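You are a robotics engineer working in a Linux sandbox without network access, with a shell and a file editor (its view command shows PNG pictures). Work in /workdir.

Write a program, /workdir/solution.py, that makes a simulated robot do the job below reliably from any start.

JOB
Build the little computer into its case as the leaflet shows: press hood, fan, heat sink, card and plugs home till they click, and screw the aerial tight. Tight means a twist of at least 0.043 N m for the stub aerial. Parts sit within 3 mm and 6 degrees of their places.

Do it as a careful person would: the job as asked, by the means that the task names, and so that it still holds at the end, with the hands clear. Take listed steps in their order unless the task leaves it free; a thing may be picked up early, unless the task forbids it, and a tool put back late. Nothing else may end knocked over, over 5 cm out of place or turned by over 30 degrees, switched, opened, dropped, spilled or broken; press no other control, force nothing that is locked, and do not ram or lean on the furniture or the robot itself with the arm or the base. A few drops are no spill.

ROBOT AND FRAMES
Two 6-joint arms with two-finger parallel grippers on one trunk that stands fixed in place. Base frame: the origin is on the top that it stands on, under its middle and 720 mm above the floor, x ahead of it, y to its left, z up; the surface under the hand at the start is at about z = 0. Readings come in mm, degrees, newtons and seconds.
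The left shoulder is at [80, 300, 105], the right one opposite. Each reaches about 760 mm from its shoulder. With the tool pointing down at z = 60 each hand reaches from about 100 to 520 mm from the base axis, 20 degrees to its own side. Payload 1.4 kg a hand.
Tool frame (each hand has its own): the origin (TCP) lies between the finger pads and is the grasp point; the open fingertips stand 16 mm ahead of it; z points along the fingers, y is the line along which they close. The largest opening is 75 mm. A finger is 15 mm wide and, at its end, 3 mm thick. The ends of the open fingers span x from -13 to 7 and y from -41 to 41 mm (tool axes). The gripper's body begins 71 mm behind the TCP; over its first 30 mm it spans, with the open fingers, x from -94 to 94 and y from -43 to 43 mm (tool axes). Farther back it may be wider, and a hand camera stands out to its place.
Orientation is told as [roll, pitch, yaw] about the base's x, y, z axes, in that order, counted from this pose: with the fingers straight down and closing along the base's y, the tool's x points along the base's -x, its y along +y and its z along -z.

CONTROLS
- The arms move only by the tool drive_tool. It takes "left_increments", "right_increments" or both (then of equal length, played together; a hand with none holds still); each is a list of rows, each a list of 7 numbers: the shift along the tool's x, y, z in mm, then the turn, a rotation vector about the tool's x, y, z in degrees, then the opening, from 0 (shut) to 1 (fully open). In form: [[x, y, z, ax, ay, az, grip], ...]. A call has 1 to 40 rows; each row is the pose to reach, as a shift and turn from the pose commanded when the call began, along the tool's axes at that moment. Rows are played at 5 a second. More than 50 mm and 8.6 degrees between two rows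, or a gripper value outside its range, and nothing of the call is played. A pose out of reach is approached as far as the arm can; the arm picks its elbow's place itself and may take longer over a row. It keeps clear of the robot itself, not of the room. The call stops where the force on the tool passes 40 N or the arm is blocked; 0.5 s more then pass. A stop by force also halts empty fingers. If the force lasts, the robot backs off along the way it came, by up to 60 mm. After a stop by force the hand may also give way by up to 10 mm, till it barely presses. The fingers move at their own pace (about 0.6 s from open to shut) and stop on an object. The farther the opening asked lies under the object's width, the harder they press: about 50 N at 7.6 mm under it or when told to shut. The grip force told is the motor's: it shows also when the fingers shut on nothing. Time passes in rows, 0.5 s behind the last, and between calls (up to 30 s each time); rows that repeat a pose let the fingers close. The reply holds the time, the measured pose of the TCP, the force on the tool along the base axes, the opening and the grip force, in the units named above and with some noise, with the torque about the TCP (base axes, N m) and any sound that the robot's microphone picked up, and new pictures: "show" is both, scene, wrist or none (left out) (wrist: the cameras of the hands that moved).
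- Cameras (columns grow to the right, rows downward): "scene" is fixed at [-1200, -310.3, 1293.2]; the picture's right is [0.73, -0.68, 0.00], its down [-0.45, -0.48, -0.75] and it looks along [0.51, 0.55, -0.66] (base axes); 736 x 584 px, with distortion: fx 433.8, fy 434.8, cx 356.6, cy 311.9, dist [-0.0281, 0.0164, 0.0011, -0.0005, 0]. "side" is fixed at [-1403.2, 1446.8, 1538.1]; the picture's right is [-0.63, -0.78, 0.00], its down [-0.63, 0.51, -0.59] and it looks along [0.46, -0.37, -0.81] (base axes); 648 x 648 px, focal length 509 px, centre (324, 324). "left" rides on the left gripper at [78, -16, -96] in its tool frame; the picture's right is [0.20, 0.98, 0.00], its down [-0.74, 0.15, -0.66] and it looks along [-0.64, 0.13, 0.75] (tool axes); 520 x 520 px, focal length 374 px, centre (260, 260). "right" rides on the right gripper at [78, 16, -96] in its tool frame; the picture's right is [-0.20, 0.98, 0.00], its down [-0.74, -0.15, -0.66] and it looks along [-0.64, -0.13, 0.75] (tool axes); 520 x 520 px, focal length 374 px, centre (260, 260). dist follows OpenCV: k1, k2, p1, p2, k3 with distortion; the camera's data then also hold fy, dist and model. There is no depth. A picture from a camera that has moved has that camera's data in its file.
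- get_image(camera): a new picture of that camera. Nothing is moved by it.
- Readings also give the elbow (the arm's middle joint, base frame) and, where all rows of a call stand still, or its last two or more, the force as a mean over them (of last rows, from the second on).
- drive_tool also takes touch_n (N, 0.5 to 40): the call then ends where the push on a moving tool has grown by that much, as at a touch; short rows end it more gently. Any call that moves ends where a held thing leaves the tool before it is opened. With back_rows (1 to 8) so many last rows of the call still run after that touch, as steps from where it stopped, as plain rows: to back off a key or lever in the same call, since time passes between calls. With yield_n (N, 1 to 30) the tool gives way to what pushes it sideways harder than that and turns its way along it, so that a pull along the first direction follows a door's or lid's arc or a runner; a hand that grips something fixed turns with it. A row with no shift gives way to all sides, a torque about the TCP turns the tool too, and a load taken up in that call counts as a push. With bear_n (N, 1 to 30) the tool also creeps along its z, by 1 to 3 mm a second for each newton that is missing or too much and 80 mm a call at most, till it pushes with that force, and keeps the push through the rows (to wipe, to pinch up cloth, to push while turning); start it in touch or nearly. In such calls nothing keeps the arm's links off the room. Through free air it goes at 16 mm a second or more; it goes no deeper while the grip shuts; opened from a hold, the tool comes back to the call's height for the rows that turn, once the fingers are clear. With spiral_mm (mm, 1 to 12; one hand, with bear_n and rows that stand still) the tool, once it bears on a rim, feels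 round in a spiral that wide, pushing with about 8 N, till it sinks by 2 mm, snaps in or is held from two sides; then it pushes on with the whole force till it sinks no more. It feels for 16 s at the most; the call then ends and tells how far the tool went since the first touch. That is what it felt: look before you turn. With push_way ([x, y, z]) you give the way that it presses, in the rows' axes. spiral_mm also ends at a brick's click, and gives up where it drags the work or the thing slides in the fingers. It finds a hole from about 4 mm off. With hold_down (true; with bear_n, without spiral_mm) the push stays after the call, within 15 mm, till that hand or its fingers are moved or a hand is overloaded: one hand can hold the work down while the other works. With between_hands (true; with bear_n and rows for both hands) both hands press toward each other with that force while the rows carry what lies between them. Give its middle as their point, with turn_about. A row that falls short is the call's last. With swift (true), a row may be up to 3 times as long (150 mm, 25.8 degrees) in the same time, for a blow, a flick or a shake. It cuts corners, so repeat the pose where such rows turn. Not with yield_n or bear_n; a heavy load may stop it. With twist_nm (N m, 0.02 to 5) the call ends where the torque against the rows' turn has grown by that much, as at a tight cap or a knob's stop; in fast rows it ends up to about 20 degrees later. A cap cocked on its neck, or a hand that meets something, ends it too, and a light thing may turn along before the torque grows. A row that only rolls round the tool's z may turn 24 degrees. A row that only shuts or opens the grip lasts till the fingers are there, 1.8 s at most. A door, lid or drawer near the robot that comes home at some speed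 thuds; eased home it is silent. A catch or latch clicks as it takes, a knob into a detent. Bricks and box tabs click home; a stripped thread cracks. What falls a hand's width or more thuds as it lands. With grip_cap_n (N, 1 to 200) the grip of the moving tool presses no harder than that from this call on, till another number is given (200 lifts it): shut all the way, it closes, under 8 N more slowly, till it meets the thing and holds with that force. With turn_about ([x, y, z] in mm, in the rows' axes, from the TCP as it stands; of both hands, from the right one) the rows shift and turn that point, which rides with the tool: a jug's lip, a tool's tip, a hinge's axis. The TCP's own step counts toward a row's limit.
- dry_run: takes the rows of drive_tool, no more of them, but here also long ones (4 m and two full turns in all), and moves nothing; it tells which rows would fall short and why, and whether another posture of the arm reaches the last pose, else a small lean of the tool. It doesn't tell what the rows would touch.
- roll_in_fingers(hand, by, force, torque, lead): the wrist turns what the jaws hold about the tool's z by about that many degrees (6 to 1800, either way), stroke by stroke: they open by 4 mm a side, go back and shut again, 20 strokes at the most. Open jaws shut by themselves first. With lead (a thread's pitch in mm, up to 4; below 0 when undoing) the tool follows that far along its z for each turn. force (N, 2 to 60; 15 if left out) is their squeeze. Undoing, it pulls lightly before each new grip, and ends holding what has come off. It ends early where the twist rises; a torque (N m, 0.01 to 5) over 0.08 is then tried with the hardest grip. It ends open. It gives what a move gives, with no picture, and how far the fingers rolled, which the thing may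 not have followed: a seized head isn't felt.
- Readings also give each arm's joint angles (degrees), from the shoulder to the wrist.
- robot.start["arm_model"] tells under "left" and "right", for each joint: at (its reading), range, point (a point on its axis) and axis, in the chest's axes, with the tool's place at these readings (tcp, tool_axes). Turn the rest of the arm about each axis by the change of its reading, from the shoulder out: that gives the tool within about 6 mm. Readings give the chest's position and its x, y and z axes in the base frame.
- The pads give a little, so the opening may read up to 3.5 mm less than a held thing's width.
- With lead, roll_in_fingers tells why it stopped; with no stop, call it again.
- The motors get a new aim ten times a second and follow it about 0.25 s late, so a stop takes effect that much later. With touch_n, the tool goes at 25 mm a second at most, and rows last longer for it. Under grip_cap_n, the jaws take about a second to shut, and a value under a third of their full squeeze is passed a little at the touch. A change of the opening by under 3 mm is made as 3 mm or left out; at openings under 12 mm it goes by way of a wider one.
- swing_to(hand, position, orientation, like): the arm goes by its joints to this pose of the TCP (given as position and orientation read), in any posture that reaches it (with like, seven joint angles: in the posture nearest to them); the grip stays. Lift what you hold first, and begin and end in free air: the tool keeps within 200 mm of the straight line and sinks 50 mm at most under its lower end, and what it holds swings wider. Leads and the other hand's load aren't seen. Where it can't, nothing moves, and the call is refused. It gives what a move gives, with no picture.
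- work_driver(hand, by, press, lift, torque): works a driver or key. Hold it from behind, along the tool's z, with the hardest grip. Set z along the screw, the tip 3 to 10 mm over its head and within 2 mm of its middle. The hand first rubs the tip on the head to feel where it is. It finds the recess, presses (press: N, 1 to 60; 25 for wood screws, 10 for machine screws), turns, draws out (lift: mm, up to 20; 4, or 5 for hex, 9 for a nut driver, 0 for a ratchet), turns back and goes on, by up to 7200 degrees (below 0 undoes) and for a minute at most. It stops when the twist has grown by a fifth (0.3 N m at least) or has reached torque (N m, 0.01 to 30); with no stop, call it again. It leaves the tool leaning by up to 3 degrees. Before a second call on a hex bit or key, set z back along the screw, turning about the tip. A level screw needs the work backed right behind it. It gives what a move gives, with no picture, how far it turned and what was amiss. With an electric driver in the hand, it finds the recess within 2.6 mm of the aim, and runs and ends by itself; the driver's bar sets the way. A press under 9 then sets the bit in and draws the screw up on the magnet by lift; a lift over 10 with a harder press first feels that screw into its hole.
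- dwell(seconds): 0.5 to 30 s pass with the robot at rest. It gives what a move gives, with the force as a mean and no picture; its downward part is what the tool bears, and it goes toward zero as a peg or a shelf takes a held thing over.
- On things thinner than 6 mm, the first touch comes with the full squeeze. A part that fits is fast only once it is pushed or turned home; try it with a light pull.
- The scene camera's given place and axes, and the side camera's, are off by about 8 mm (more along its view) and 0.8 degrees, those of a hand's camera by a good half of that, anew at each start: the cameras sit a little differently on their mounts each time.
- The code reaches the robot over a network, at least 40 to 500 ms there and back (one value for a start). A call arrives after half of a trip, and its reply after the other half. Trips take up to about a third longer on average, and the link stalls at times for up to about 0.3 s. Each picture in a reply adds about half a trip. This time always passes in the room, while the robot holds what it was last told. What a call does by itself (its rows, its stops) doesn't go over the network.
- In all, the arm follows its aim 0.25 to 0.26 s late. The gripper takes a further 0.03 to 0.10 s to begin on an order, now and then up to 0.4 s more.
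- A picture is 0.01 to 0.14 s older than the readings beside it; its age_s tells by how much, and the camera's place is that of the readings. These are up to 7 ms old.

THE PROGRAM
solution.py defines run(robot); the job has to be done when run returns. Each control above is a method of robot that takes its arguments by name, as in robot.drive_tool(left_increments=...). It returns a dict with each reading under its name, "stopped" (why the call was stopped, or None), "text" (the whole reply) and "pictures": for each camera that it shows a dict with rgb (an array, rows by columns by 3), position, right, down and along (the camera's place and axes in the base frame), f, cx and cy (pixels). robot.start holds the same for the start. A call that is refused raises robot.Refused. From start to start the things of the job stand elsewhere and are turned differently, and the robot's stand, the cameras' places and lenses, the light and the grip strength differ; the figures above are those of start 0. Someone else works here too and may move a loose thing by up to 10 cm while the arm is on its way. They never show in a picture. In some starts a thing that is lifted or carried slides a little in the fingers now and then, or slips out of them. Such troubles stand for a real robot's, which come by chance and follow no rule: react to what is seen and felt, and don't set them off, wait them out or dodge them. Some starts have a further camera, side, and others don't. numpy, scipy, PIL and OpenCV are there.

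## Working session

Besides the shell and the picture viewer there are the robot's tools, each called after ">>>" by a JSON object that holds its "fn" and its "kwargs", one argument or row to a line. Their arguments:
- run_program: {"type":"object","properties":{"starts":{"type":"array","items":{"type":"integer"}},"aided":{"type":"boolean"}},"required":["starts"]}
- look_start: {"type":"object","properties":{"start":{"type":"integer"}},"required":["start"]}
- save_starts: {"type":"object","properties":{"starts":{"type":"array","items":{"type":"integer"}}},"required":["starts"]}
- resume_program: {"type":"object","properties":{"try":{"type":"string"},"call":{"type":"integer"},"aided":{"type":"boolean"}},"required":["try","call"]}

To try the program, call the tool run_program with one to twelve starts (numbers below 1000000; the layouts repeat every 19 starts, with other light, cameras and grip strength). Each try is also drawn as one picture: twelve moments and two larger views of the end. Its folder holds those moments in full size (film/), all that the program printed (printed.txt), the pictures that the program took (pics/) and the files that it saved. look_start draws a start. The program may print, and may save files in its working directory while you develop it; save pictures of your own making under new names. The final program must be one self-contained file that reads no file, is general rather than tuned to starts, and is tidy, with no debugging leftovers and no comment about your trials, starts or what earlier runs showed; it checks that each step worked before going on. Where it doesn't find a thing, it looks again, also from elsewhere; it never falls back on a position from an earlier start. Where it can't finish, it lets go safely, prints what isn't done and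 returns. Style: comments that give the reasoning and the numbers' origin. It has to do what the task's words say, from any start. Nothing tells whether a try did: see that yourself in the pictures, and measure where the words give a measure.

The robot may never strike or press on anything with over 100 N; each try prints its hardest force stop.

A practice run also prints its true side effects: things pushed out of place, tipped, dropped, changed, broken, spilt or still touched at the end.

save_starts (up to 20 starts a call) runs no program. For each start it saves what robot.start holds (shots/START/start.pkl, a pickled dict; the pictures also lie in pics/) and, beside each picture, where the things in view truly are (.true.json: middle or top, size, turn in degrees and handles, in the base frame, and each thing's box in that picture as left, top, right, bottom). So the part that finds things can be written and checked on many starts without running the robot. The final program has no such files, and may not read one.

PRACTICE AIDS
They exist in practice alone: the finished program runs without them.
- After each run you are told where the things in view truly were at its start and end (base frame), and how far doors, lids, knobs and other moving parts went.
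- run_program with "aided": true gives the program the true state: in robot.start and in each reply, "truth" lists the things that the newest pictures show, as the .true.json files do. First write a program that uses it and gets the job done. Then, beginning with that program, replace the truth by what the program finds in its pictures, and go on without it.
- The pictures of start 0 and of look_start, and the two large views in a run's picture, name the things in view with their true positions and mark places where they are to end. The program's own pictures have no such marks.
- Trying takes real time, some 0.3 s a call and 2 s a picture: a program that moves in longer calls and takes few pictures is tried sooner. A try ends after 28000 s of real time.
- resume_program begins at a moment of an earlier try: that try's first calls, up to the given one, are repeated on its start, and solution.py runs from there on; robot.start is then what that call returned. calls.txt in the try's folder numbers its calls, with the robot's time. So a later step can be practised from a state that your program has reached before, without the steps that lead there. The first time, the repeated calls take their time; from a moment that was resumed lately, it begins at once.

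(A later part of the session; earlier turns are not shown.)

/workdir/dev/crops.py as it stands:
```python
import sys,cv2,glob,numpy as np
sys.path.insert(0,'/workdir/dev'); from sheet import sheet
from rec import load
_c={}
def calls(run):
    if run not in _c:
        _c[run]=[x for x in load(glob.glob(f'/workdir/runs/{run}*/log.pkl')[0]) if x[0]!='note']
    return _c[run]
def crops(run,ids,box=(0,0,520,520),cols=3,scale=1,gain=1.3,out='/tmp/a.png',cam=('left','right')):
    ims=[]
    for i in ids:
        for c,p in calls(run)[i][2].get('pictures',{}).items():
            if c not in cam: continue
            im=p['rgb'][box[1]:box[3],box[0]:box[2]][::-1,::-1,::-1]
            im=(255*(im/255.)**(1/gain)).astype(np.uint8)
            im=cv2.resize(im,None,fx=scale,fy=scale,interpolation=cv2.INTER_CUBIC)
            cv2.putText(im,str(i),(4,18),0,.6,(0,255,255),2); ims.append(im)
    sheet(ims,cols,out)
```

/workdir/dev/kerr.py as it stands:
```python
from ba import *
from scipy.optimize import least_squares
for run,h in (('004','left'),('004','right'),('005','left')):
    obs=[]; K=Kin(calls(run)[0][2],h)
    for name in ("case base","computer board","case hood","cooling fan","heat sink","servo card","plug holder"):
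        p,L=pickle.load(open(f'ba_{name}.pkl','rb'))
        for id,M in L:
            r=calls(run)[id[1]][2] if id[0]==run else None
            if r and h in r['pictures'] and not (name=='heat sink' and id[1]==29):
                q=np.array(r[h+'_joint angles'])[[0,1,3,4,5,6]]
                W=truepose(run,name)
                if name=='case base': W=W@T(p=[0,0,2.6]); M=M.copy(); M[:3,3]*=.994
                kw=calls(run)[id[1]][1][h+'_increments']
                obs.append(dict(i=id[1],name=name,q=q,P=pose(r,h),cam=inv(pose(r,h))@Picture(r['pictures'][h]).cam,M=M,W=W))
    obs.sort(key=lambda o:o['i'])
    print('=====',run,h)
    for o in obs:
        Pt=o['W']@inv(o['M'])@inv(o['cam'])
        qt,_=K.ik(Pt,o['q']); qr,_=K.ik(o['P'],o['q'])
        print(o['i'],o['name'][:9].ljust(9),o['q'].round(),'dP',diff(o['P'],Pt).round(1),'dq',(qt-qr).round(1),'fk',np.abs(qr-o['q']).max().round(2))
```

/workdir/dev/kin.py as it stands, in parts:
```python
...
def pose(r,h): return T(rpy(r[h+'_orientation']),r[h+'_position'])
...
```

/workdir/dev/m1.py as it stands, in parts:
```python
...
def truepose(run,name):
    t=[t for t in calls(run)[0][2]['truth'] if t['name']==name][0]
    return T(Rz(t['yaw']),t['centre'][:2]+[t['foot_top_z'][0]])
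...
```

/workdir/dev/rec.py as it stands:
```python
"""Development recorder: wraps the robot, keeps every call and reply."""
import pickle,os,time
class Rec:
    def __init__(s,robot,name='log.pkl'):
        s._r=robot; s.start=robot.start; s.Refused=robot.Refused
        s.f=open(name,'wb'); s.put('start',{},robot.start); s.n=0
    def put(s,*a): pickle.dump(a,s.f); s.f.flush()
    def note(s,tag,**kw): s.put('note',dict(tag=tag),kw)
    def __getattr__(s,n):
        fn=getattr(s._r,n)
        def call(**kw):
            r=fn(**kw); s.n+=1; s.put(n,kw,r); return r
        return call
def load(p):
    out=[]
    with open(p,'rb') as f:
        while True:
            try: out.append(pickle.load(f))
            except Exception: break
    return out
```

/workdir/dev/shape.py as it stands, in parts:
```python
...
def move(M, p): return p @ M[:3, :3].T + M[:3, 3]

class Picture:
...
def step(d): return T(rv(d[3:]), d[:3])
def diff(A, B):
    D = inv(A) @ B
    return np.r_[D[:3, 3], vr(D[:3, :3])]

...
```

View /workdir/start0/pics/000_right.png

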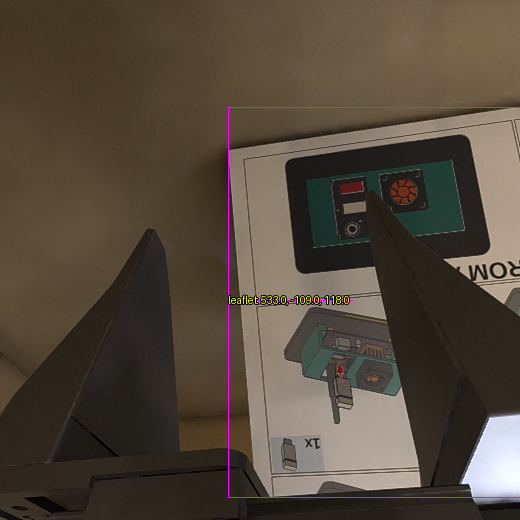

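```bash
cd /workdir; ls runs/004_start7 runs/004_start7/film | head -40; ls shots/0 shots/0/pics; cat solution.py; cat runs/006_start7/printed.txt | head -30
```

```text
runs/004_start7:
calls.txt
film
film.png
log.pkl
pics
printed.txt
solution.py

runs/004_start7/film:
00_0s.png
01_12s.png
02_28s.png
03_40s.png
04_54s.png
05_66s.png
06_76s.png
07_89s.png
08_105s.png
09_124s.png
10_141s.png
11_160s.png
shots/0:
pics
start.pkl

shots/0/pics:
000_left.json
000_left.png
000_left.true.json
000_right.json
000_right.png
000_right.true.json
000_scene.json
000_scene.png
000_scene.true.json
000_side.json
000_side.png
000_side.true.json
import sys,os; sys.path.insert(0,'/workdir/dev')
from arm0 import *
from rec import Rec
np.set_printoptions(precision=2,suppress=True,linewidth=170)
def extra(r): return [l for l in r['text'].split('\n') if not l.startswith(('left_','right_','chest','time','head')) and 'joints allow' not in l]
def run(robot):
    robot=Rec(robot)
    truth=robot.start['truth']
    A=Arm(robot,'left');B=Arm(robot,'right')
    # fingers in their own pictures
    for g in (1,.75,.5,.25,0,1):
        A.g=B.g=g
        A.line(A.cmd,hold=4,show='wrist'); B.line(B.cmd,hold=4,show='wrist'); print(robot.n,'open',A.r['left_opening'],B.r['right_opening'])
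    # swing to a known command
    r=robot.swing_to(hand='left',position=[300,130,140],orientation=[0,0,-30]); A.r=r; A.cmd=T(Rz(-30)@DOWN,[300,130,140]); print(r['left_position'],r['left_orientation'],extra(r))
    B.line(T(DOWN,[300,-300,140]))
    for yaw in (-30,-90,-140):
        A.line(T(Rz(yaw)@DOWN,[300,130,140]))
        r=B.joint(B.view([300,130,180],330,68,28,up=10),hold=2,show='wrist'); print(robot.n,'grip',yaw,extra(r))
    B.line(T(DOWN,[300,-300,140]))
    # small steps over the base
    A.line(T(Rz(-40)@DOWN,[280,100,130])); G=T(Rz(-40)@DOWN,[270,95,75]); A.line(G,hold=2,show='wrist')
    q0,_=A.K.ik(G,A.q)
    for a in [0,.3,.6,.9,1.2,1.5,1.8,2.1,1.8,1.5,1.2,.9,.6,.3,0,-.3,-.6,-.9,-1.2,-.9,-.6,-.3,0,0,0]:
        qc=q0+a*np.array([1,1,-1,1,1,1])
        r=A.rows([A.K.fk(qc)]*2,show='wrist'); qr,_=A.K.ik(A.P,A.q)
        robot.note('step',qc=qc); print(robot.n,a,qr-q0,'lag',qc-qr,r['left_mean force'] if 'left_mean force' in r else '')
    r=robot.dwell(seconds=10); A.r=r; qr,_=A.K.ik(A.P,A.q); print('dwell',qc-qr)
2 open 74.9 74.9
4 open 56.2 56.2
6 open 37.8 37.8
8 open 19.1 19.1
10 open 0.0 0.0
12 open 74.9 74.9
[304.1, 126.0, 139.3] [-0.7, -0.6, -30.7] []
16 grip -30 []
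18 grip -90 []
20 grip -140 []
24 0 [-0.3  -0.92 -0.52  0.7  -0.56 -0.5 ] lag [ 0.3   0.92  0.52 -0.7   0.56  0.5 ] [1.35, 0.01, 1.69]
25 0.3 [-0.24 -0.9  -0.51  0.68 -0.56 -0.44] lag [ 0.54  1.2   0.21 -0.38  0.86  0.74] 
26 0.6 [ 0.2  -0.53 -0.58  0.81  0.02  0.  ] lag [ 0.4   1.13 -0.02 -0.21  0.58  0.6 ] 
27 0.9 [ 0.65 -0.11 -0.57  0.82  0.39  0.35] lag [ 0.25  1.01 -0.33  0.08  0.51  0.55] 
28 1.2 [ 0.68 -0.11 -0.58  0.82  0.49  0.38] lag [ 0.52  1.31 -0.62  0.38  0.71  0.82] 
29 1.5 [ 1.1   0.51 -0.63  1.01  0.93  1.  ] lag [ 0.4   0.99 -0.87  0.49  0.57  0.5 ] 
30 1.8 [ 1.35  0.73 -0.64  1.19  0.9   1.05] lag [ 0.45  1.07 -1.16  0.61  0.9   0.75] 
31 2.1 [ 1.74  1.16 -0.87  1.47  1.54  1.74] lag [ 0.36  0.94 -1.23  0.63  0.56  0.36] 
32 1.8 [ 1.73  1.16 -0.94  1.43  1.55  1.73] lag [ 0.07  0.64 -0.86  0.37  0.25  0.07] 
33 1.5 [ 1.55  1.22 -0.95  1.37  1.45  1.65] lag [-0.05  0.28 -0.55  0.13  0.05 -0.15] 
34 1.2 [ 1.41  1.16 -0.98  1.37  1.46  1.71] lag [-0.21  0.04 -0.22 -0.17 -0.26 -0.51] 
35 0.9 [ 1.38  1.18 -1.    1.37  1.46  1.68] lag [-0.48 -0.28  0.1  -0.47 -0.56 -0.78] 
36 0.6 [ 1.16  1.12 -0.93  1.24  1.38  1.26] lag [-0.56 -0.52  0.33 -0.64 -0.78 -0.66] 
37 0.3 [ 0.73  1.12 -0.9   0.87  1.01  1.03] lag [-0.43 -0.82  0.6  -0.57 -0.71 -0.73] 
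38 0 [ 0.38  1.02 -0.77  0.6   0.64  0.38] lag [-0.38 -1.02  0.77 -0.6  -0.64 -0.38] 
39 -0.3 [ 0.1   1.02 -0.64  0.44  0.34  0.2 ] lag [-0.4  -1.32  0.94 -0.74 -0.64 -0.5 ] 
40 -0.6 [-0.01  0.47 -0.11 -0.03  0.38  0.19] lag [-0.59 -1.07  0.71 -0.57 -0.98 -0.79] 
41 -0.9 [-0.48  0.33  0.1  -0.23 -0.11 -0.18] lag [-0.42 -1.23  0.8  -0.67 -0.79 -0.72] 
42 -1.2 [-0.74 -0.15  0.44 -0.61 -0.28 -0.44] lag [-0.46 -1.05  0.76 -0.59 -0.92 -0.76] 
43 -0.9 [-0.75 -0.13  0.44 -0.62 -0.28 -0.45] lag [-0.15 -0.77  0.46 -0.28 -0.62 -0.45] 
```

View /workdir/runs/004_start7/film.png

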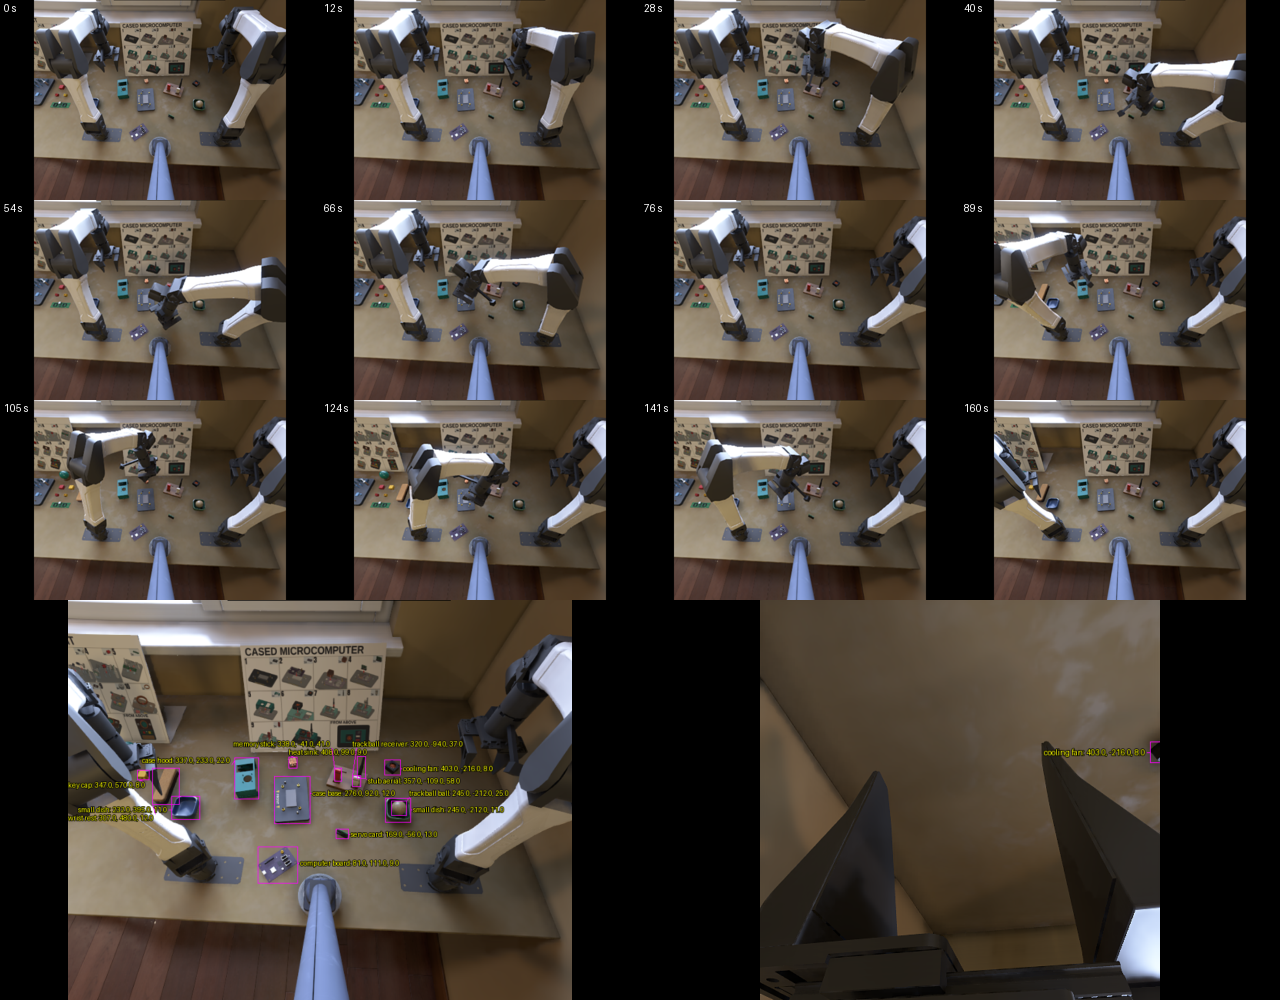

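```bash
cd /workdir/dev; cat ba.py | head -80; python -c "
import pickle,numpy as np
np.set_printoptions(precision=2,suppress=True,linewidth=170)
for n in ['case base','computer board','case hood','cooling fan','heat sink','servo card','plug holder']:
    p,L=pickle.load(open(f'ba_{n}.pkl','rb')); print(n,' '.join(f'{k}={v:.2f}' for k,v in p.items()),len(L))
print({k:round(v,2) for k,v in pickle.load(open('fing.pkl','rb')).items()})
d=pickle.load(open('../shots/0/start.pkl','rb'))
print(d['arm_model']['left']); print(d.keys()); print(d['text'][:3000])
"; cat ../shots/0/pics/000_scene.true.json | head -c 1500
```

```text
from m1 import *
from pm import *
import pickle,os
def views(name,runs=('004','005')):
    out=[]
    for run in runs:
        if not any(t['name']==name for t in calls(run)[0][2]['truth']): continue
        for i,c in enumerate(calls(run)):
            if i==0 or not any(k in c[2].get('pictures',{}) for k in('left','right')): continue
            p=[v for k,v in c[2]['pictures'].items() if k in('left','right')][0]
            M=inv(campose(p))@truepose(run,name); ctr=move(M,np.array([0,0,10.]))
            uv=ctr[:2]/ctr[2]*374+260
            if 50<ctr[2]<270 and 130<uv[0]<390 and 50<uv[1]<270: out.append((run,i))
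    return out
def ba(name,V,p,fixed=(),sigmas=(3,2.5,2,2,1.5,1.5,1,1,1,.8,.8,.8),psd=1.5):
    f=P[name][0]; keys=[k for k in p if k not in fixed]; p0=dict(p); p=dict(p)
    for sigma in sigmas:
        S=f(p).done(); dP=np.stack([(f({**p,k:p[k]+.01}).done(like=S).p-S.p)/.01 for k in keys],-1)
        n=len(keys); H=np.zeros((n+6*len(V),)*2); b=np.zeros(len(H))
        H[:n,:n]=np.eye(n)/psd**2; b[:n]=[(p0[k]-p[k])/psd**2 for k in keys]; rs=[]
        for j,v in enumerate(V):
            pic,M=v['pic'],v['M']; k=pic.outline(S,M)
            Pc,uv,nn,px=pic.lines(S,M,k); r,sure=pic.match(uv,nn,sigma); J,g=pic.jacobian(Pc,nn,M)
            Jp=np.einsum('ni,nik->nk',g@M[:3,:3],dP[k]); w=S.weight[k]*sure*px/3/(1+(r/(.5*sigma))**2)/(.5*sigma)**2
            A=np.c_[Jp,J]; ix=np.r_[np.arange(n),n+6*j+np.arange(6)]
            H[np.ix_(ix,ix)]+=A.T@(A*w[:,None]); b[ix]+=A.T@(w*r); H[ix[n:],ix[n:]]+=.05
            v['q']=np.average(sure*np.exp(-.5*(r/.7)**2),weights=px)
        d=np.linalg.solve(H,b)
        for k,x in zip(keys,d): p[k]+=x
        for j,v in enumerate(V): v['M']=v['M']@step(d[n+6*j:n+6*j+6])
    sd=np.sqrt(np.diag(np.linalg.inv(H)))
    print(name,' '.join(f'{k}={p[k]:.2f}'+('?' if s>.3 else '') for k,s in zip(keys,sd)))
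    print('  q',[(v['id'][1],round(float(v['q']),2)) for v in V])
    return p
def show(name,V,p,n=6,size=620,out='/tmp/a.png'):
    S=P[name][0](p).done(); ims=[]
    for v in V[:n]:
        im=draw(v['pic'],[(S,v['M'])],1,pad=6); sc=size/max(im.shape[:2])
        im=draw(v['pic'],[(S,v['M'])],sc,pad=6); cv2.putText(im,str(v['id']),(2,14),0,.5,(255,255,255),1); ims.append(im)
    sheet(ims,3,out)
def loadV(name):
    p,L=pickle.load(open(f'/workdir/dev/ba_{name}.pkl','rb'))
    return p,[dict(id=i,M=M,pic=getpic(*i)) for i,M in L]
def saveV(name,p,V): pickle.dump((p,[(v['id'],v['M']) for v in V]),open(f'/workdir/dev/ba_{name}.pkl','wb'))
if __name__=='__main__':
  for name in sys.argv[1:]:
    f,p=P[name]; S=f(p).done(); V=[]
    for id in views(name):
        pic=getpic(*id); sc,M=coarse(pic,S,inv(pic.cam)@truepose(id[0],name)); pic._maps={}
        V.append(dict(id=id,pic=pic,M=M,q=sc))
    print([(v['id'],round(v['q'],2)) for v in V])
    best=max(v['q'] for v in V); V=[v for v in V if v['q']>.72*best]
    p=ba(name,V,p); saveV(name,p,V)
case base d=100.24 r=7.37 h=7.30 padx=3.40 pady=-0.02 padw=57.27 padd=30.18 padz=13.26 px=39.27 py=23.71 sd=7.78 sz=13.17 pd=3.88 pz=18.61 top=20.48 pt=1.74 qx=53.43 qy=16.17 qd=6.05 qz=12.99 qtop=16.45 qt=2.65 tx=26.45 t0=-35.15 t1=-46.00 tw=4.01 12
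computer board d=56.03 r=2.15 h=1.86 px=39.01 py=23.54 hd=5.02 cx=-17.98 cy=-8.04 cw=13.90 cw2=12.20 cz0=1.97 cz=5.98 hx=-13.97 hy=19.00 hw=27.90 ht=3.27 hz0=6.95 hz=8.07 hw2=27.03 ht2=1.56 ux=22.10 uy1=0.01 uy2=-16.96 uw=16.04 ud=8.67 uz=15.29 uw2=13.00 ud2=5.60 uz2=15.00 ax=26.06 ay=18.02 ad=8.84 aa=29.85 az=8.69 bd=4.98 bz0=15.16 bz=16.88 bd2=3.09 kx=3.10 ky=-20.91 kd=5.81 kz=9.62 jx=-39.89 jy=0.09 jw=7.68 jd=9.76 jz=5.40 mx=3.92 my=-2.13 mw=8.18 md=11.80 mz=3.22 14
case hood w=117.63 d=58.69 r=2.97 z0=35.22 z=37.81 x0=9.98 x1=37.94 y0=-25.47 y1=25.48 fx=-18.02 fy=-7.99 fd=25.10 fp=12.98 pd=2.88 pz=43.08 top=43.53 pt=1.42 wo=59.50 wi=55.38 wd=58.02 fz=9.51 fo=59.08 fi=47.11 fl=58.55 qx=52.99 qy=15.88 qd=6.45 10
cooling fan r=2.08 h=14.86 px=13.01 hd=3.80 bd=21.51 ud=9.86 uz=13.42 5
heat sink h=3.39 pitch=4.82 w=3.10 z=18.13 6
servo card d=7.85 h=8.06 y=0.17 w=33.18 t=2.01 z=24.76 cx=8.13 cw=9.86 ct=4.68 cz0=11.91 cz1=20.79 6
plug holder D=80.01 h=11.43 x1=-28.02 x2=28.30 y=-20.15 kw=21.68 kd=14.29 kz=21.89 top1=69.29 top2=61.39 pz=24.41 w=17.97 d=8.58 r=2.11 bw=18.64 bd=9.15 b0=11.16 b1=11.16 ax=30.39 ay=20.11 nd=10.54 nz=7.86 d0=10.77 d1=10.94 z1=50.63 z2=56.96 d2=7.84 z3=92.02 d3=6.35 z4=93.79 4
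{'z0': 16, 'xf0': np.float64(4.8), 'xf1': np.float64(6.04), 'xb0': np.float64(-7.82), 'xb1': np.float64(-70.45), 'yi0': np.float64(-0.35), 'yi1': np.float64(3.25), 'yb1': np.float64(3.08), 'zk': np.float64(-10.99), 't0': np.float64(2.84), 'tk': np.float64(7.3), 't1': np.float64(25.28), 'zp': np.float64(-53.01), 'dzp': np.float64(-0.01)}
{'at': [0.52, 24.77, 0.0, 78.49, 76.92, 89.38, 0.72], 'range': [[-148.0, 173.0], [-88.0, 118.0], [0.0, 0.0], [2.0, 175.0], [-88.0, 88.0], [2.0, 178.0], [-118.0, 118.0]], 'point': [[60.0, 300.0, -40.9], [80.0, 299.8, 0.0], [80.0, 299.8, 0.0], [190.6, 298.8, 239.7], [442.8, 296.5, 241.9], [482.1, 296.2, 167.8], [442.5, 296.2, 132.6]], 'axis': [[0.0, 0.0, -1.0], [0.009, 1.0, 0.0], [0.0, 0.0, 0.0], [0.009, 1.0, 0.0], [0.009, 1.0, 0.0], [1.0, -0.009, -0.0032], [0.0033, 0.0108, 0.9999]], 'slides': [False, False, False, False, False, False, False], 'tcp': [398.1, 294.6, 1.8], 'tool_axes': [[-1.0, -0.0036, 0.0034], [-0.0037, 0.9999, -0.0108], [-0.0033, -0.0108, -0.9999]]}
dict_keys(['stopped', 'text', 'time_s', 'left_position', 'left_orientation', 'left_ft_force', 'left_wrist_torque', 'left_opening', 'left_finger_force', 'left_joint angles', 'left_elbow', 'right_position', 'right_orientation', 'right_ft_force', 'right_wrist_torque', 'right_opening', 'right_finger_force', 'right_joint angles', 'right_elbow', 'chest position', 'chest axes', 'pictures', 'arm_model'])
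time_s: 0.0
left_position: [398.1, 294.8, 106.8]
left_orientation: [-0.6, 0.2, 0.2]
left_ft_force: [-0.5, 0.5, -0.4]
left_wrist_torque: [0.02, 0.0, 0.0]
left_opening: 75.1
left_finger_force: 0.2
left_joint angles: [0.5, 24.8, 0.0, 78.5, 76.9, 89.4, 0.7]
left_elbow: [191.1, 299.0, 344.9]
right_position: [398.3, -294.3, 124.9]
right_orientation: [0.5, 0.4, -0.1]
right_ft_force: [-0.3, 0.0, 0.4]
right_wrist_torque: [0.05, -0.04, -0.02]
right_opening: 75.1
right_finger_force: 0.0
right_joint angles: [0.6, 25.3, 0.0, 73.7, 81.4, 89.5, 0.7]
right_elbow: [193.1, -297.9, 344.0]
chest position: [-0.0, 0.0, 105.0]
chest axes: [[1.0, 0.0, 0.0], [0.0, 1.0, 0.0], [0.0, 0.0, 1.0]]
{"time_s": 0.0, "things": [{"name": "case base", "centre": [347.0, 18.0, 12.0], "size": [150.0, 100.0, 23.0], "yaw": -91.0, "tilt": 0, "foot_top_z": [0.0, 23.0], "box": [558, 328, 600, 358]}, {"name": "computer board", "centre": [77.0, 140.0, 9.0], "size": [88.0, 56.0, 17.0], "yaw": 129.0, "tilt": 0, "foot_top_z": [0.0, 17.0], "box": [504, 353, 528, 367]}, {"name": "heat sink", "centre": [415.0, 247.0, 9.0], "size": [22.0, 22.0, 18.0], "yaw": -121.0, "tilt": 0, "foot_top_z": [0.0, 18.0], "box": [534, 305, 541, 312]}, {"name": "servo card", "centre": [214.0, 29.0, 13.0], "size": [33.0, 8.0, 25.0], "yaw": 20.0, "tilt": 0, "foot_top_z": [0.0, 25.0]}, {"name": "case hood", "centre": [297.0, 203.0, 22.0], "size": [118.0, 59.0, 44.0], "yaw": 93.0, "tilt": 0, "foot_top_z": [0.0, 44.0], "box": [516, 311, 549, 337]}, {"name": "cooling fan", "centre": [159.0, -54.0, 8.0], "size": [34.0, 34.0, 15.0], "yaw": -70.0, "tilt": 0, "foot_top_z": [0.0, 15.0], "box": [567, 370, 578, 381]}, {"name": "stub aerial", "centre": [311.0, -218.0, 58.0], "size": [12.0, 12.0, 92.0], "yaw": -99.0, "tilt": 0, "foot_top_z": [12.0, 104.0], "box":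 [632, 361, 643, 378]}, {"name": "trackball receiver", "centre": [272.0, -209.0, 37.0], "size": [18.0, 8.0, 49.0], "yaw": -99.0, "tilt": 0, "foot_top_z": [12.0, 61.0], "box": [625, 372, 633, 382]}, {"name": "memory stick", "centre": [281.0, -154.0, 41.0], "size": [18.0, 8.0, 57.0], "yaw": -99.0, "tilt": 0, "foot_top_z": [12.0, 69.0], "box": [611, 361, 621, 372]}, {"na
```

```bash
cd /workdir/dev; cat > /tmp/t1.py <<'E'
import sys; sys.path.insert(0,'/workdir/dev')
from m1 import *
from rec import load
L=load('/workdir/runs/006_start7/log.pkl')
K=Kin(L[0][2],'left'); X=[];Y=[]
for a,b in zip(L,L[1:]):
    if b[0]=='note':
        r=a[2]; q,_=K.ik(pose(r,'left'),np.array(r['left_joint angles'])[[0,1,3,4,5,6]])
        M,J,_=K.fk(q,True)
        F=np.r_[r['left_ft_force'],r['left_wrist_torque']]
        tau=J[:3].T@F[:3]*180/np.pi/1000+J[3:].T@F[3:]
        lag=b[2]['qc']-q; X.append(lag);Y.append(tau)
        print(lag,tau,F)
X=np.array(X);Y=np.array(Y)
for i in range(6):
    c=np.polyfit(X[:,i],Y[:,i],1); print(i,c*[57.3,1],np.std(Y[:,i]-np.polyval(c,X[:,i]))/abs(c[0]))
print(L[-1][2]['text'])
print(L[30][2]['pictures']['left']['position'],L[30][2]['pictures']['left']['along']) if 'pictures' in L[30][2] else print(L[31][2]['pictures']['left']['position'],L[31][2]['pictures']['left']['along'])
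E
python /tmp/t1.py; python kerr.py
```

```text
[ 0.3   0.92  0.52 -0.7   0.56  0.5 ] [-0.42 -0.62 -0.65 -0.05  0.19 -0.12] [ 1.6   0.7   2.3  -0.03  0.06 -0.05]
[ 0.54  1.2   0.21 -0.38  0.86  0.74] [-0.11 -0.39  0.17  0.58  0.06 -0.09] [-0.8   1.6   1.9   0.04  0.09 -0.06]
[ 0.4   1.13 -0.02 -0.21  0.58  0.6 ] [-0.3  -0.06  0.56  0.59  0.16 -0.12] [-0.8   2.5   0.5  -0.02  0.04 -0.06]
[ 0.25  1.01 -0.33  0.08  0.51  0.55] [-0.2   0.1   0.75  0.56  0.15 -0.12] [-1.2   2.5  -0.3  -0.04 -0.03 -0.07]
[ 0.52  1.31 -0.62  0.38  0.71  0.82] [-0.14 -0.1   0.8   0.86  0.07 -0.09] [-1.9   2.8   0.8  -0.01  0.05 -0.05]
[ 0.4   0.99 -0.87  0.49  0.57  0.5 ] [-0.1   0.6   1.61  0.91  0.08 -0.1 ] [-2.8   3.6  -2.   -0.07 -0.04 -0.06]
[ 0.45  1.07 -1.16  0.61  0.9   0.75] [-0.27  0.45  1.76  1.19  0.13 -0.12] [-3.1   4.7  -1.3  -0.09 -0.01 -0.05]
[ 0.36  0.94 -1.23  0.63  0.56  0.36] [-0.33  0.45  1.57  1.05  0.14 -0.13] [-2.4   4.3  -1.2  -0.07  0.04 -0.05]
[ 0.07  0.64 -0.86  0.37  0.25  0.07] [-0.12  0.47  1.86  1.3   0.03 -0.05] [-3.8   4.5  -1.2  -0.06  0.   -0.01]
[-0.05  0.28 -0.55  0.13  0.05 -0.15] [ 0.17  0.33  1.09  0.72 -0.12  0.06] [-2.8   1.8  -0.9  -0.01 -0.01  0.04]
[-0.21  0.04 -0.22 -0.17 -0.26 -0.51] [ 0.19  0.4   0.81  0.43 -0.08  0.05] [-1.9   0.9  -1.2   0.04 -0.02  0.02]
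[-0.48 -0.28  0.1  -0.47 -0.56 -0.78] [ 0.07  0.5   0.7   0.24 -0.04  0.07] [-1.2   0.6  -1.6   0.04 -0.01  0.05]
[-0.56 -0.52  0.33 -0.64 -0.78 -0.66] [-0.12  0.12 -0.02 -0.13  0.12  0.03] [ 0.5  -0.1  -0.5   0.05 -0.05  0.04]
[-0.43 -0.82  0.6  -0.57 -0.71 -0.73] [ 0.32 -0.42 -1.31 -0.84 -0.17  0.11] [ 1.9  -3.6   1.2   0.05  0.    0.04]
[-0.38 -1.02  0.77 -0.6  -0.64 -0.38] [ 0.04 -0.18 -1.2  -0.94 -0.02  0.09] [ 2.7  -3.1   0.3   0.05 -0.01  0.06]
[-0.4  -1.32  0.94 -0.74 -0.64 -0.5 ] [ 0.03 -0.39 -1.76 -1.28 -0.02  0.06] [ 3.9  -4.1   0.9   0.04  0.01  0.03]
[-0.59 -1.07  0.71 -0.57 -0.98 -0.79] [ 0.1  -0.48 -1.72 -1.15 -0.03  0.04] [ 3.5  -3.9   1.3   0.06  0.    0.01]
[-0.42 -1.23  0.8  -0.67 -0.79 -0.72] [-0.06 -0.43 -1.38 -0.84  0.06  0.1 ] [ 2.9  -2.9   1.4   0.12  0.    0.08]
[-0.46 -1.05  0.76 -0.59 -0.92 -0.76] [ 0.33 -0.45 -1.6  -1.08 -0.18  0.13] [ 2.6  -4.3   1.2   0.06 -0.01  0.06]
[-0.15 -0.77  0.46 -0.28 -0.62 -0.45] [ 0.09 -0.39 -1.19 -0.76 -0.07  0.12] [ 2.1  -2.8   1.1   0.04 -0.01  0.08]
[ 0.03 -0.5   0.18 -0.07 -0.31 -0.07] [-0.06 -0.19 -0.27 -0.1   0.04 -0.01] [ 0.5  -0.2   0.6   0.   -0.01  0.  ]
[ 0.09 -0.15 -0.18  0.24 -0.11  0.09] [ 0.18  0.24  0.23 -0.02 -0.08  0.04] [-0.6  -0.3  -1.   -0.01 -0.04  0.01]
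[ 0.34  0.15 -0.48  0.54  0.19  0.34] [ 0.27  0.11  0.16  0.05 -0.13  0.02] [-0.8  -0.4  -0.4   0.   -0.01 -0.02]
[ 0.33  0.13 -0.46  0.54  0.19  0.33] [-0.22 -0.08 -0.04  0.01  0.17 -0.07] [ 0.5   0.7   0.2   0.   -0.04 -0.03]
[ 0.33  0.13 -0.46  0.54  0.19  0.33] [-0.06 -0.06  0.13  0.15  0.08 -0.05] [-0.3   0.7   0.2   0.   -0.04 -0.03]
0 [-17.29  -0.03] 0.5463549669837626
1 [11.02 -0.03] 1.6903904988000538
2 [-93.    -0.02] 0.263838262428321
3 [65.22  0.15] 0.46257282154564267
4 [6.1  0.03] 0.8277108874577476
5 [-7.98 -0.01] 0.27865961454156485
time_s: 80.1
left_position: [271.0, 95.8, 73.8]
left_orientation: [-0.2, -0.2, -40.0]
left_ft_force: [-0.7, 1.0, -0.7]
left_mean force: [-0.09, 0.52, -0.33]
left_wrist_torque: [-0.03, 0.03, -0.02]
left_opening: 74.9
left_finger_force: 0.1
left_joint angles: [43.4, 15.0, 0.0, 99.2, 65.6, 89.8, 3.4]
left_elbow: [123.8, 238.9, 360.0]
right_position: [297.7, -299.6, 143.7]
right_orientation: [0.2, -0.3, 0.7]
right_ft_force: [-0.9, 0.1, 0.8]
right_mean force: [-0.73, 0.07, 0.79]
right_wrist_torque: [0.04, 0.03, 0.07]
right_opening: 74.9
right_finger_force: 0.0
right_joint angles: [0.0, 1.8, 0.0, 98.4, 79.4, 89.8, -0.6]
right_elbow: [88.0, -300.1, 369.0]
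chest position: [-0.0, -0.0, 105.0]
chest axes: [[1.0, 0.0, 0.0], [0.0, 1.0, 0.0], [0.0, 0.0, 1.0]]
head pan, tilt: [2.4, 63.0]
[197.6 131.  174.4] [ 0.58 -0.31 -0.75]
===== 004 left
21 case hood [ 31.  25.  89.  82. 104. -51.] dP [ 3.   0.9 -1.2  0.4  0.1 -3.8] dq [-0.8  0.6 -1.3  0.9  0.   3.1] fk 0.05
22 case hood [ 12.  -2. 113.  62.  80. -68.] dP [ 1.6 -1.7 -3.1  0.8  0.4 -3.7] dq [-0.5  0.8 -1.4  1.6 -0.   3.1] fk 0.08
23 case hood [ 16. -27. 132.  47.  91. -10.] dP [ 2.2  2.9 -2.7  0.1  1.1 -3.6] dq [-1.8  0.5 -1.   1.6 -0.7  2. ] fk 0.1
24 case hood [ 15.  10. 101.  68.  90. -10.] dP [ 0.1  2.1 -4.  -0.2  0.8 -3.5] dq [-0.7  0.7 -1.6  1.6  0.4  2.8] fk 0.12
25 case hood [ 17.   2. 110.  62. 100.  46.] dP [-3.6  4.6 -2.4 -1.   0.8 -3.3] dq [-1.4  0.4 -1.1  1.8 -0.1  2.1] fk 0.06
26 case hood [-2. 26. 87. 83. 76. 30.] dP [-4.8  0.2 -5.6 -0.7  0.5 -3.8] dq [-0.8  1.5 -2.8  2.3  0.6  2.8] fk 0.15
27 case hood [ 24.  12. 100.  77. 110. 100.] dP [-7.2  0.8 -0.7 -1.2 -0.2 -3.4] dq [-1.1  0.  -0.7  1.6  0.1  2.7] fk 0.04
28 case hood [  7.   3. 108.  70.  92.  97.] dP [-5.8  0.8 -2.3 -1.4 -0.4 -3.4] dq [-1.   0.3 -0.9  2.   0.2  2.5] fk 0.13
30 heat sink [ 31.  14. 110.  25.  90. -11.] dP [ 5.7  4.7 -3.6  0.   1.7 -3.3] dq [-1.2  0.  -0.8  2.5 -0.3  2.3] fk 0.13
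31 heat sink [ 31.  38.  68.  68.  90. -11.] dP [ 3.7  5.  -4.  -0.1  1.3 -3.7] dq [-1.   0.8 -2.   2.6  0.2  2.7] fk 0.09
32 heat sink [ 30.  31.  83.  57. 103.  41.] dP [-0.6  5.1 -2.2 -0.5  1.2 -2.6] dq [-0.9 -0.  -0.6  1.7 -0.6  1.9] fk 0.07
33 heat sink [ 34.  35.  76.  76. 115.  94.] dP [-7.2  2.  -0.7 -1.4 -0.1 -3.3] dq [-0.8  0.1 -1.   2.   0.1  3. ] fk 0.04
34 heat sink [23. 30. 86. 67. 96. 96.] dP [-7.2  1.7 -2.8 -1.9 -0.2 -3.5] dq [-0.9  0.5 -1.6  2.9 -0.   2.7] fk 0.06
35 case base [ 61.  27.  86.  82. 104. -52.] dP [ 4.6 -0.9  1.1  1.1  0.9 -3.5] dq [-0.8  1.  -1.   1.3  0.2  3. ] fk 0.07
36 case base [ 44.   4. 113.  56.  80. -65.] dP [ 5.5 -4.2 -2.9  0.8  1.  -3.6] dq [-0.6  0.2 -0.6  1.7  0.4  2.8] fk 0.04
37 case base [ 46. -18. 132.  38.  90. -10.] dP [ 6.2  4.2 -2.7 -0.2  1.3 -3.3] dq [-1.7 -0.2 -0.3  1.7 -0.3  1.8] fk 0.07
38 case base [ 45.  15. 101.  63.  90. -11.] dP [ 4.1  4.3 -3.  -0.2  1.2 -3.5] dq [-1.1  0.3 -0.9  1.7  0.4  2.4] fk 0.05
39 case base [ 46.   7. 110.  57. 100.  44.] dP [-1.5  7.4 -2.8 -1.5  1.3 -3.2] dq [-1.3  0.2 -1.   2.5  0.1  2.2] fk 0.12
40 case base [28. 30. 83. 82. 76. 31.] dP [-4.4  4.  -4.7 -1.2  0.5 -3.9] dq [-1.1  1.2 -2.2  2.3  1.   2.6] fk 0.08
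41 case base [ 52.  13. 102.  72. 111.  97.] dP [-7.3  3.9  0.4 -1.7 -0.7 -3.2] dq [-0.9  0.  -0.5  2.1  0.6  3. ] fk 0.05
42 case base [ 36.   7. 110.  64.  92.  96.] dP [-8.1  2.8 -1.9 -1.9 -0.7 -3.5] dq [-1.2  0.4 -1.   2.6  0.5  2.4] fk 0.09
43 computer  [ 78. -34. 142.  46.  92.  10.] dP [ 8.4  6.9 -3.2 -1.3  2.  -3.3] dq [-2.  -0.4 -0.1  2.7  0.1  1.6] fk 0.11
44 computer  [ 72. -12. 127.  62.  98.  56.] dP [-2.3  9.2 -0.2 -2.3  0.3 -3.3] dq [-1.5  0.1 -0.2  2.1  1.   2.1] fk 0.07
45 computer  [ 48.  10. 116.  73.  72.  34.] dP [-4.2  4.9 -3.4 -1.6  0.5 -4.1] dq [-1.3  1.2 -1.2  1.8  1.6  2.3] fk 0.1
===== 004 right
1 cooling f [  5.  19. 102.  62.  94.  94.] dP [-6.5  0.9  2.1 -0.5 -0.5  1.8] dq [-0.8 -0.6  1.1 -1.1  0.6  0.9] fk 0.08
2 cooling f [ 0. 42. 69. 80. 78. 34.] dP [-5.4  0.7  2.4  1.2 -1.2  1.5] dq [ 0.2  0.7 -0.9 -0.2  1.6  1.8] fk 0.08
3 cooling f [ 15.  -4. 125.  28.  90. -10.] dP [-0.8 -1.5  0.3  1.5  0.7  1.9] dq [ 0.3  0.6 -0.8  0.6  1.7  2.2] fk 0.05
4 cooling f [ 15.  26.  87.  61.  90. -10.] dP [-2.4 -0.8  0.6  1.9  0.1  1.8] dq [ 0.5  0.5 -0.6 -0.1  1.9  2.3] fk 0.06
5 cooling f [ 15.  18. 102.  51.  77. -63.] dP [0.9 0.6 0.3 1.1 1.7 2. ] dq [ 0.8 -0.   0.2 -0.5  2.1  2.8] fk 0.09
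6 plug hold [33. 19. 83. 76. 90. 97.] dP [-6.   1.4  1.6 -0.  -1.4  2.3] dq [-0.3 -0.1  0.3 -0.   1.4  2. ] fk 0.06
7 plug hold [ 44.  26.  79.  81. 111.  96.] dP [-5.   2.3  2.1 -0.1 -1.2  2.7] dq [-0.3 -0.   0.2 -0.2  1.3  2.5] fk 0.06
8 plug hold [ 44.  16.  83.  74. 102.  48.] dP [-2.6  0.2  0.7  1.6 -1.   2. ] dq [ 0.4  0.7 -0.9  0.8  1.8  2.5] fk 0.06
9 plug hold [ 37.  14.  90.  68.  80. -67.] dP [-0.4  1.6 -0.2  1.1  2.   2. ] dq [ 1.2 -0.2  0.3 -0.5  2.4  3.2] fk 0.06
10 servo car [ 55.  -1. 122.  60.  94.  92.] dP [-6.7  0.5  1.5  0.  -2.1  1.6] dq [-0.1 -0.1  0.1  0.1  2.1  1.5] fk 0.04
11 servo car [49. 24. 98. 71. 79. 30.] dP [-5.4 -1.7  2.7  1.8 -1.6  1.5] dq [ 0.4  0.3 -0.1 -0.7  2.4  1.9] fk 0.05
12 servo car [ 68. -13. 137.  24.  90. -10.] dP [ 2.  -2.5  1.6  1.7  1.1  1.8] dq [ 0.3  0.9 -0.4  0.4  2.   2.1] fk 0.08
13 servo car [ 67.  37.  80.  84.  90. -10.] dP [-5.  -2.3  4.1  2.6  0.9  2. ] dq [ 0.7  1.7 -1.1 -0.1  2.5  2.7] fk 0.16
14 servo car [ 67.  12. 109.  55.  90. -10.] dP [ 0.  -1.9  2.6  2.3  0.3  1.7] dq [ 0.6  0.3  0.3 -0.6  2.4  2.4] fk 0.07
15 servo car [ 70.   1. 123.  46.  78. -61.] dP [ 5.   0.9  0.6  1.5 -0.   2.8] dq [-0.6 -1.2  1.7 -1.8  0.6  2.5] fk 0.03
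16 case base [56. 38. 66. 76. 91. 97.] dP [-4.7  0.3  6.   0.4 -2.2  1.9] dq [ 0.2  0.4  0.4 -0.1  2.1  2.1] fk 0.04
17 case base [ 62.  39.  64.  70. 100.  44.] dP [-3.7 -2.4  4.8  1.7 -0.5  2.5] dq [-0.3  1.  -0.8  0.6  1.5  2.4] fk 0.09
18 case base [ 62.  16. 101.  37.  91. -10.] dP [ 1.4 -1.4  3.5  2.4  1.3  2.1] dq [ 0.6  1.1 -0.8  0.6  2.8  2.7] fk 0.07
19 case base [ 62.  35.  71.  66.  80. -65.] dP [0.2 2.1 4.  1.1 2.1 2.2] dq [ 1.  -0.   1.1 -1.3  2.6  3.2] fk 0.04
===== 005 left
1 computer  [ 57.  14. 109.  73. 100. -48.] dP [17.2  3.8 -5.1  1.2  1.4 -1.6] dq [-2.8 -0.1 -1.4  2.9  1.  -0.8] fk 0.05
2 computer  [ 36. -13. 130.  53.  77. -64.] dP [16.4  0.3 -6.8  1.8  1.4 -1.8] dq [-4.   1.  -1.4  3.6 -0.1 -2.8] fk 0.09
3 computer  [ 38. -42. 148.  43.  86. -31.] dP [18.   3.8 -5.1  1.1  1.7 -1.5] dq [-6.4 -1.1  0.3  3.4 -3.3 -4.3] fk 0.14
4 computer  [ 44. -20. 137.  44.  93. -25.] dP [17.2  5.  -5.6  0.7  1.8 -1.5] dq [-3.7 -1.7  0.4  3.1 -1.  -1.9] fk 0.09
5 computer  [ 48.  35.  89.  86.  99. -15.] dP [11.4  8.2 -7.   0.2  1.5 -1.8] dq [-1.6 -0.2 -1.5  3.   1.   0.6] fk 0.09
6 computer  [ 47.   9. 114.  62.  99. -19.] dP [13.9  6.1 -6.   0.2  1.8 -1.3] dq [-1.9 -1.1 -0.2  2.8  0.6 -0.3] fk 0.08
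7 computer  [ 65. -29. 149.  36. 128.  24.] dP [13.9  9.6 -1.8 -0.5  1.2 -0.2] dq [-0.8 -3.3  2.   2.4 -0.3  0.3] fk 0.09
8 computer  [ 46.  -3. 124.  56. 112.  32.] dP [10.   7.5 -4.9 -0.9  0.9 -0.7] dq [ 0.2 -1.9  0.8  2.5  0.3  1.4] fk 0.1
9 computer  [29. 24. 96. 80. 92. 25.] dP [ 7.5  5.4 -8.7 -1.1  1.1 -1.8] dq [-0.2 -0.7 -1.1  3.2  0.6  1.6] fk 0.06
10 computer  [ 53.   4. 119.  72. 123.  88.] dP [ 4.9  4.  -3.7 -0.8 -0.4 -0.8] dq [ 1.6  0.  -0.   2.  -0.   3.2] fk 0.1
11 computer  [ 34.   1. 120.  69. 106.  84.] dP [ 5.6  3.1 -5.2 -1.1 -0.4 -1.1] dq [ 1.8  0.1 -0.9  2.4  0.2  3.3] fk 0.11
12 case hood [-19. -22. 126.  60.  62. -86.] dP [ 9.6 -1.7 -3.6  1.7  0.4 -3. ] dq [-2.8  2.2 -1.7  2.8 -0.5 -0.9] fk 0.06
14 case hood [ 44. -21. 137.  51. 137.  44.] dP [ 9.6  5.5 -2.2 -1.2  1.  -0.9] dq [ 0.9 -0.5  0.7  3.   0.3  3.8] fk 0.09
```

```bash
cd /workdir/dev; cat > kerr2.py <<'E'
from ba import *
from scipy.optimize import least_squares
names=("case base","computer board","case hood","cooling fan","heat sink","servo card","plug holder")
for run,h in (('004','left'),('004','right'),('005','left')):
    obs=[]; K=Kin(calls(run)[0][2],h)
    for name in names:
        p,L=pickle.load(open(f'ba_{name}.pkl','rb'))
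        for id,M in L:
            r=calls(run)[id[1]][2] if id[0]==run else None
            if r and h in r['pictures'] and not (name=='heat sink' and id[1]==29):
                q=np.array(r[h+'_joint angles'])[[0,1,3,4,5,6]]
                W=truepose(run,name)
                if name=='case base': W=W@T(p=[0,0,2.6]); M=M.copy(); M[:3,3]*=.994
                q,_=K.ik(pose(r,h),q)
                pr=calls(run)[id[1]-1][2]; qp=np.array(pr[h+'_joint angles'])[[0,1,3,4,5,6]]
                obs.append(dict(i=id[1],name=name,q=q,s=np.tanh((q-qp)/1.),P=pose(r,h),cam=inv(pose(r,h))@Picture(r['pictures'][h]).cam,M=M,W=W))
    obs.sort(key=lambda o:o['i'])
    def grav(q):
        M,J,P=K.fk(q,True); A=J[3:].T
        pts=[(1,(P[1]+P[2])/2,1.2),(2,(P[2]+P[3])/2,1.0),(3,P[4],.5),(5,move(M,np.array([30,0,-100.])),.9)]
        return np.array([sum(A[i]@np.cross(p-P[i],[0,0,-9.81*m])/1000 for j,p,m in pts if j>=i) for i in range(6)])
    for o in obs: o['g']=grav(o['q'])
    for mode in ('off','off+sag','off+sag+bl','off+sag+bl+base'):
        def res(x,full=False):
            out=[];E=[]
            for o in obs:
                dq=x[:6]+x[12:18]*o['g']*('sag' in mode)+x[18:24]*o['s']*('bl' in mode)
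                k=names.index(o['name']); w=x[30+3*k:33+3*k]
                W=o['W']@T(Rz(w[2]),[w[0],w[1],0])
                C=step(x[24:30]*('base' in mode))@K.fk(o['q']+dq)@o['cam']@step(x[6:12])
                e=diff(W,C@o['M']); E.append(e); out.append(e/([1,1,1,.3,.3,.3] if o['name'] not in('heat sink','servo card','cooling fan') else [1,1,1.5,.7,.7,.5]))
            if full: return np.array(E)
            return np.r_[np.concatenate(out),x[:6]/2,x[6:9]/[2.5,2.5,5],x[9:12]/.4,x[12:18]/[1,.2,.2,1,1,1],x[18:24]/.3,x[24:30]/[3,3,3,.5,.5,.5],x[30:]/.35]
        x=least_squares(res,np.zeros(51)).x
        print(run,h,mode,'rms',res(x,True).std(0)); print('   dq',x[:6],'mount',x[6:12],'sag',x[12:18],'bl',x[18:24],'base',x[24:30])
    print('g range',np.min([o['g'] for o in obs],0),np.max([o['g'] for o in obs],0))
E
python kerr2.py
```

```text
004 left off rms [1.44 1.61 1.33 0.44 0.36 0.24]
   dq [-0.83  0.28  0.88  0.09  0.21  2.78] mount [ 0.21  6.24 -3.57 -0.18  0.23  0.06] sag [ 0. -0.  0.  0. -0. -0.] bl [ 0. -0. -0.  0. -0.  0.] base [ 0. -0. -0.  0. -0.  0.]
004 left off+sag rms [1.23 1.56 0.99 0.44 0.27 0.23]
   dq [-0.83  0.82  0.79  0.76  0.17  2.75] mount [ 0.64  3.95 -2.38 -0.01  0.29  0.09] sag [ 0.   -0.08 -0.15  0.62  0.57 -0.32] bl [-0.  0.  0. -0. -0. -0.] base [-0. -0.  0. -0.  0.  0.]
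004 left off+sag+bl rms [1.14 1.52 0.99 0.44 0.26 0.22]
   dq [-0.85  0.93  1.04  0.4   0.17  2.76] mount [ 0.54  5.27 -3.37 -0.07  0.27  0.07] sag [-0.   -0.09 -0.13  0.59  0.45 -0.04] bl [-0.16 -0.04 -0.03  0.05 -0.04 -0.1 ] base [ 0.  0.  0.  0. -0. -0.]
004 left off+sag+bl+base rms [0.61 0.5  0.55 0.19 0.23 0.16]
   dq [-0.62  0.38  0.75  0.85 -0.43  3.32] mount [ 0.56  3.91 -2.19  0.06  0.39  0.11] sag [ 0.    0.03 -0.05  0.63  0.7  -0.02] bl [-0.13 -0.01 -0.02 -0.05 -0.12 -0.07] base [ 4.52  4.02 -1.87  0.09 -0.91 -0.49]
g range [ 0.    0.6   3.49 -0.83 -0.62 -0.04] [0.   9.19 5.04 0.43 0.63 0.06]
004 right off rms [0.9  0.85 1.63 0.5  0.46 0.29]
   dq [ 0.3   0.31  0.75 -0.86  1.76  2.26] mount [ 1.16  4.2  -0.11  0.18 -0.3  -0.22] sag [-0.  0. -0.  0.  0. -0.] bl [ 0. -0. -0. -0.  0.  0.] base [ 0.  0. -0. -0.  0.  0.]
004 right off+sag rms [0.78 0.76 1.46 0.47 0.45 0.29]
   dq [ 0.28 -0.92  0.3  -0.34  1.72  2.2 ] mount [ 1.06  0.83  1.72  0.58 -0.42 -0.33] sag [-0.    0.1   0.    0.93  0.82  0.05] bl [ 0. -0.  0.  0. -0.  0.] base [ 0.  0. -0.  0. -0. -0.]
004 right off+sag+bl rms [0.63 0.62 1.48 0.46 0.46 0.23]
   dq [ 0.29 -1.07  0.3  -0.39  1.7   2.17] mount [ 1.02  1.16  1.5   0.46 -0.41 -0.31] sag [-0.    0.13  0.01  0.76  0.66 -0.06] bl [-0.14 -0.07 -0.01 -0.1  -0.04 -0.09] base [ 0. -0. -0.  0.  0.  0.]
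004 right off+sag+bl+base rms [0.39 0.49 0.68 0.48 0.38 0.23]
   dq [ 0.07 -0.47  0.31 -0.36  1.15  2.16] mount [ 0.93  1.72  1.33  0.43 -0.4  -0.29] sag [-0.    0.11  0.01  0.65  0.66  0.19] bl [-0.15 -0.05 -0.   -0.08 -0.08 -0.14] base [ 1.27 -0.75 -2.19 -0.07 -0.8   0.16]
g range [ 0.    3.14  3.61 -0.98 -0.48 -0.04] [0.   9.79 5.03 0.43 0.64 0.06]
005 left off rms [2.29 1.19 1.41 0.15 0.19 0.19]
   dq [-0.72  0.8  -0.44  1.32  0.48  1.4 ] mount [  4.87  -2.64 -10.18   0.04  -0.08  -0.49] sag [-0. -0.  0. -0. -0.  0.] bl [ 0. -0.  0.  0. -0. -0.] base [-0. -0. -0.  0. -0.  0.]
005 left off+sag rms [1.7  1.05 0.87 0.16 0.23 0.19]
   dq [-0.73  1.22 -2.16  1.77  0.37  1.44] mount [ 4.89 -4.29 -9.06  0.09  0.02 -0.4 ] sag [-0.   -0.08  0.25  0.1   0.   -0.36] bl [ 0. -0. -0.  0.  0. -0.] base [ 0. -0. -0. -0. -0. -0.]
005 left off+sag+bl rms [1.54 1.   0.84 0.17 0.2  0.17]
   dq [-0.73  1.38 -1.96  1.47  0.42  1.42] mount [ 4.96 -3.42 -9.75  0.13  0.   -0.42] sag [ 0.   -0.1   0.25 -0.04  0.2   0.04] bl [-0.18  0.12  0.09 -0.01  0.03 -0.12] base [-0.  0. -0. -0.  0.  0.]
005 left off+sag+bl+base rms [0.4  0.45 0.33 0.07 0.1  0.11]
   dq [-0.64 -0.1   0.61  0.94  0.09  1.63] mount [  4.49  -1.32 -12.22   0.23   0.05  -0.37] sag [-0.    0.05  0.06  0.55  0.34 -0.15] bl [-0.12  0.01  0.    0.04 -0.06 -0.06] base [ 5.17  1.55 -0.57  0.17 -0.39 -0.66]
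g range [ 0.    0.02  3.27 -1.15 -0.56 -0.05] [0.   7.71 5.37 0.67 0.45 0.23]
```

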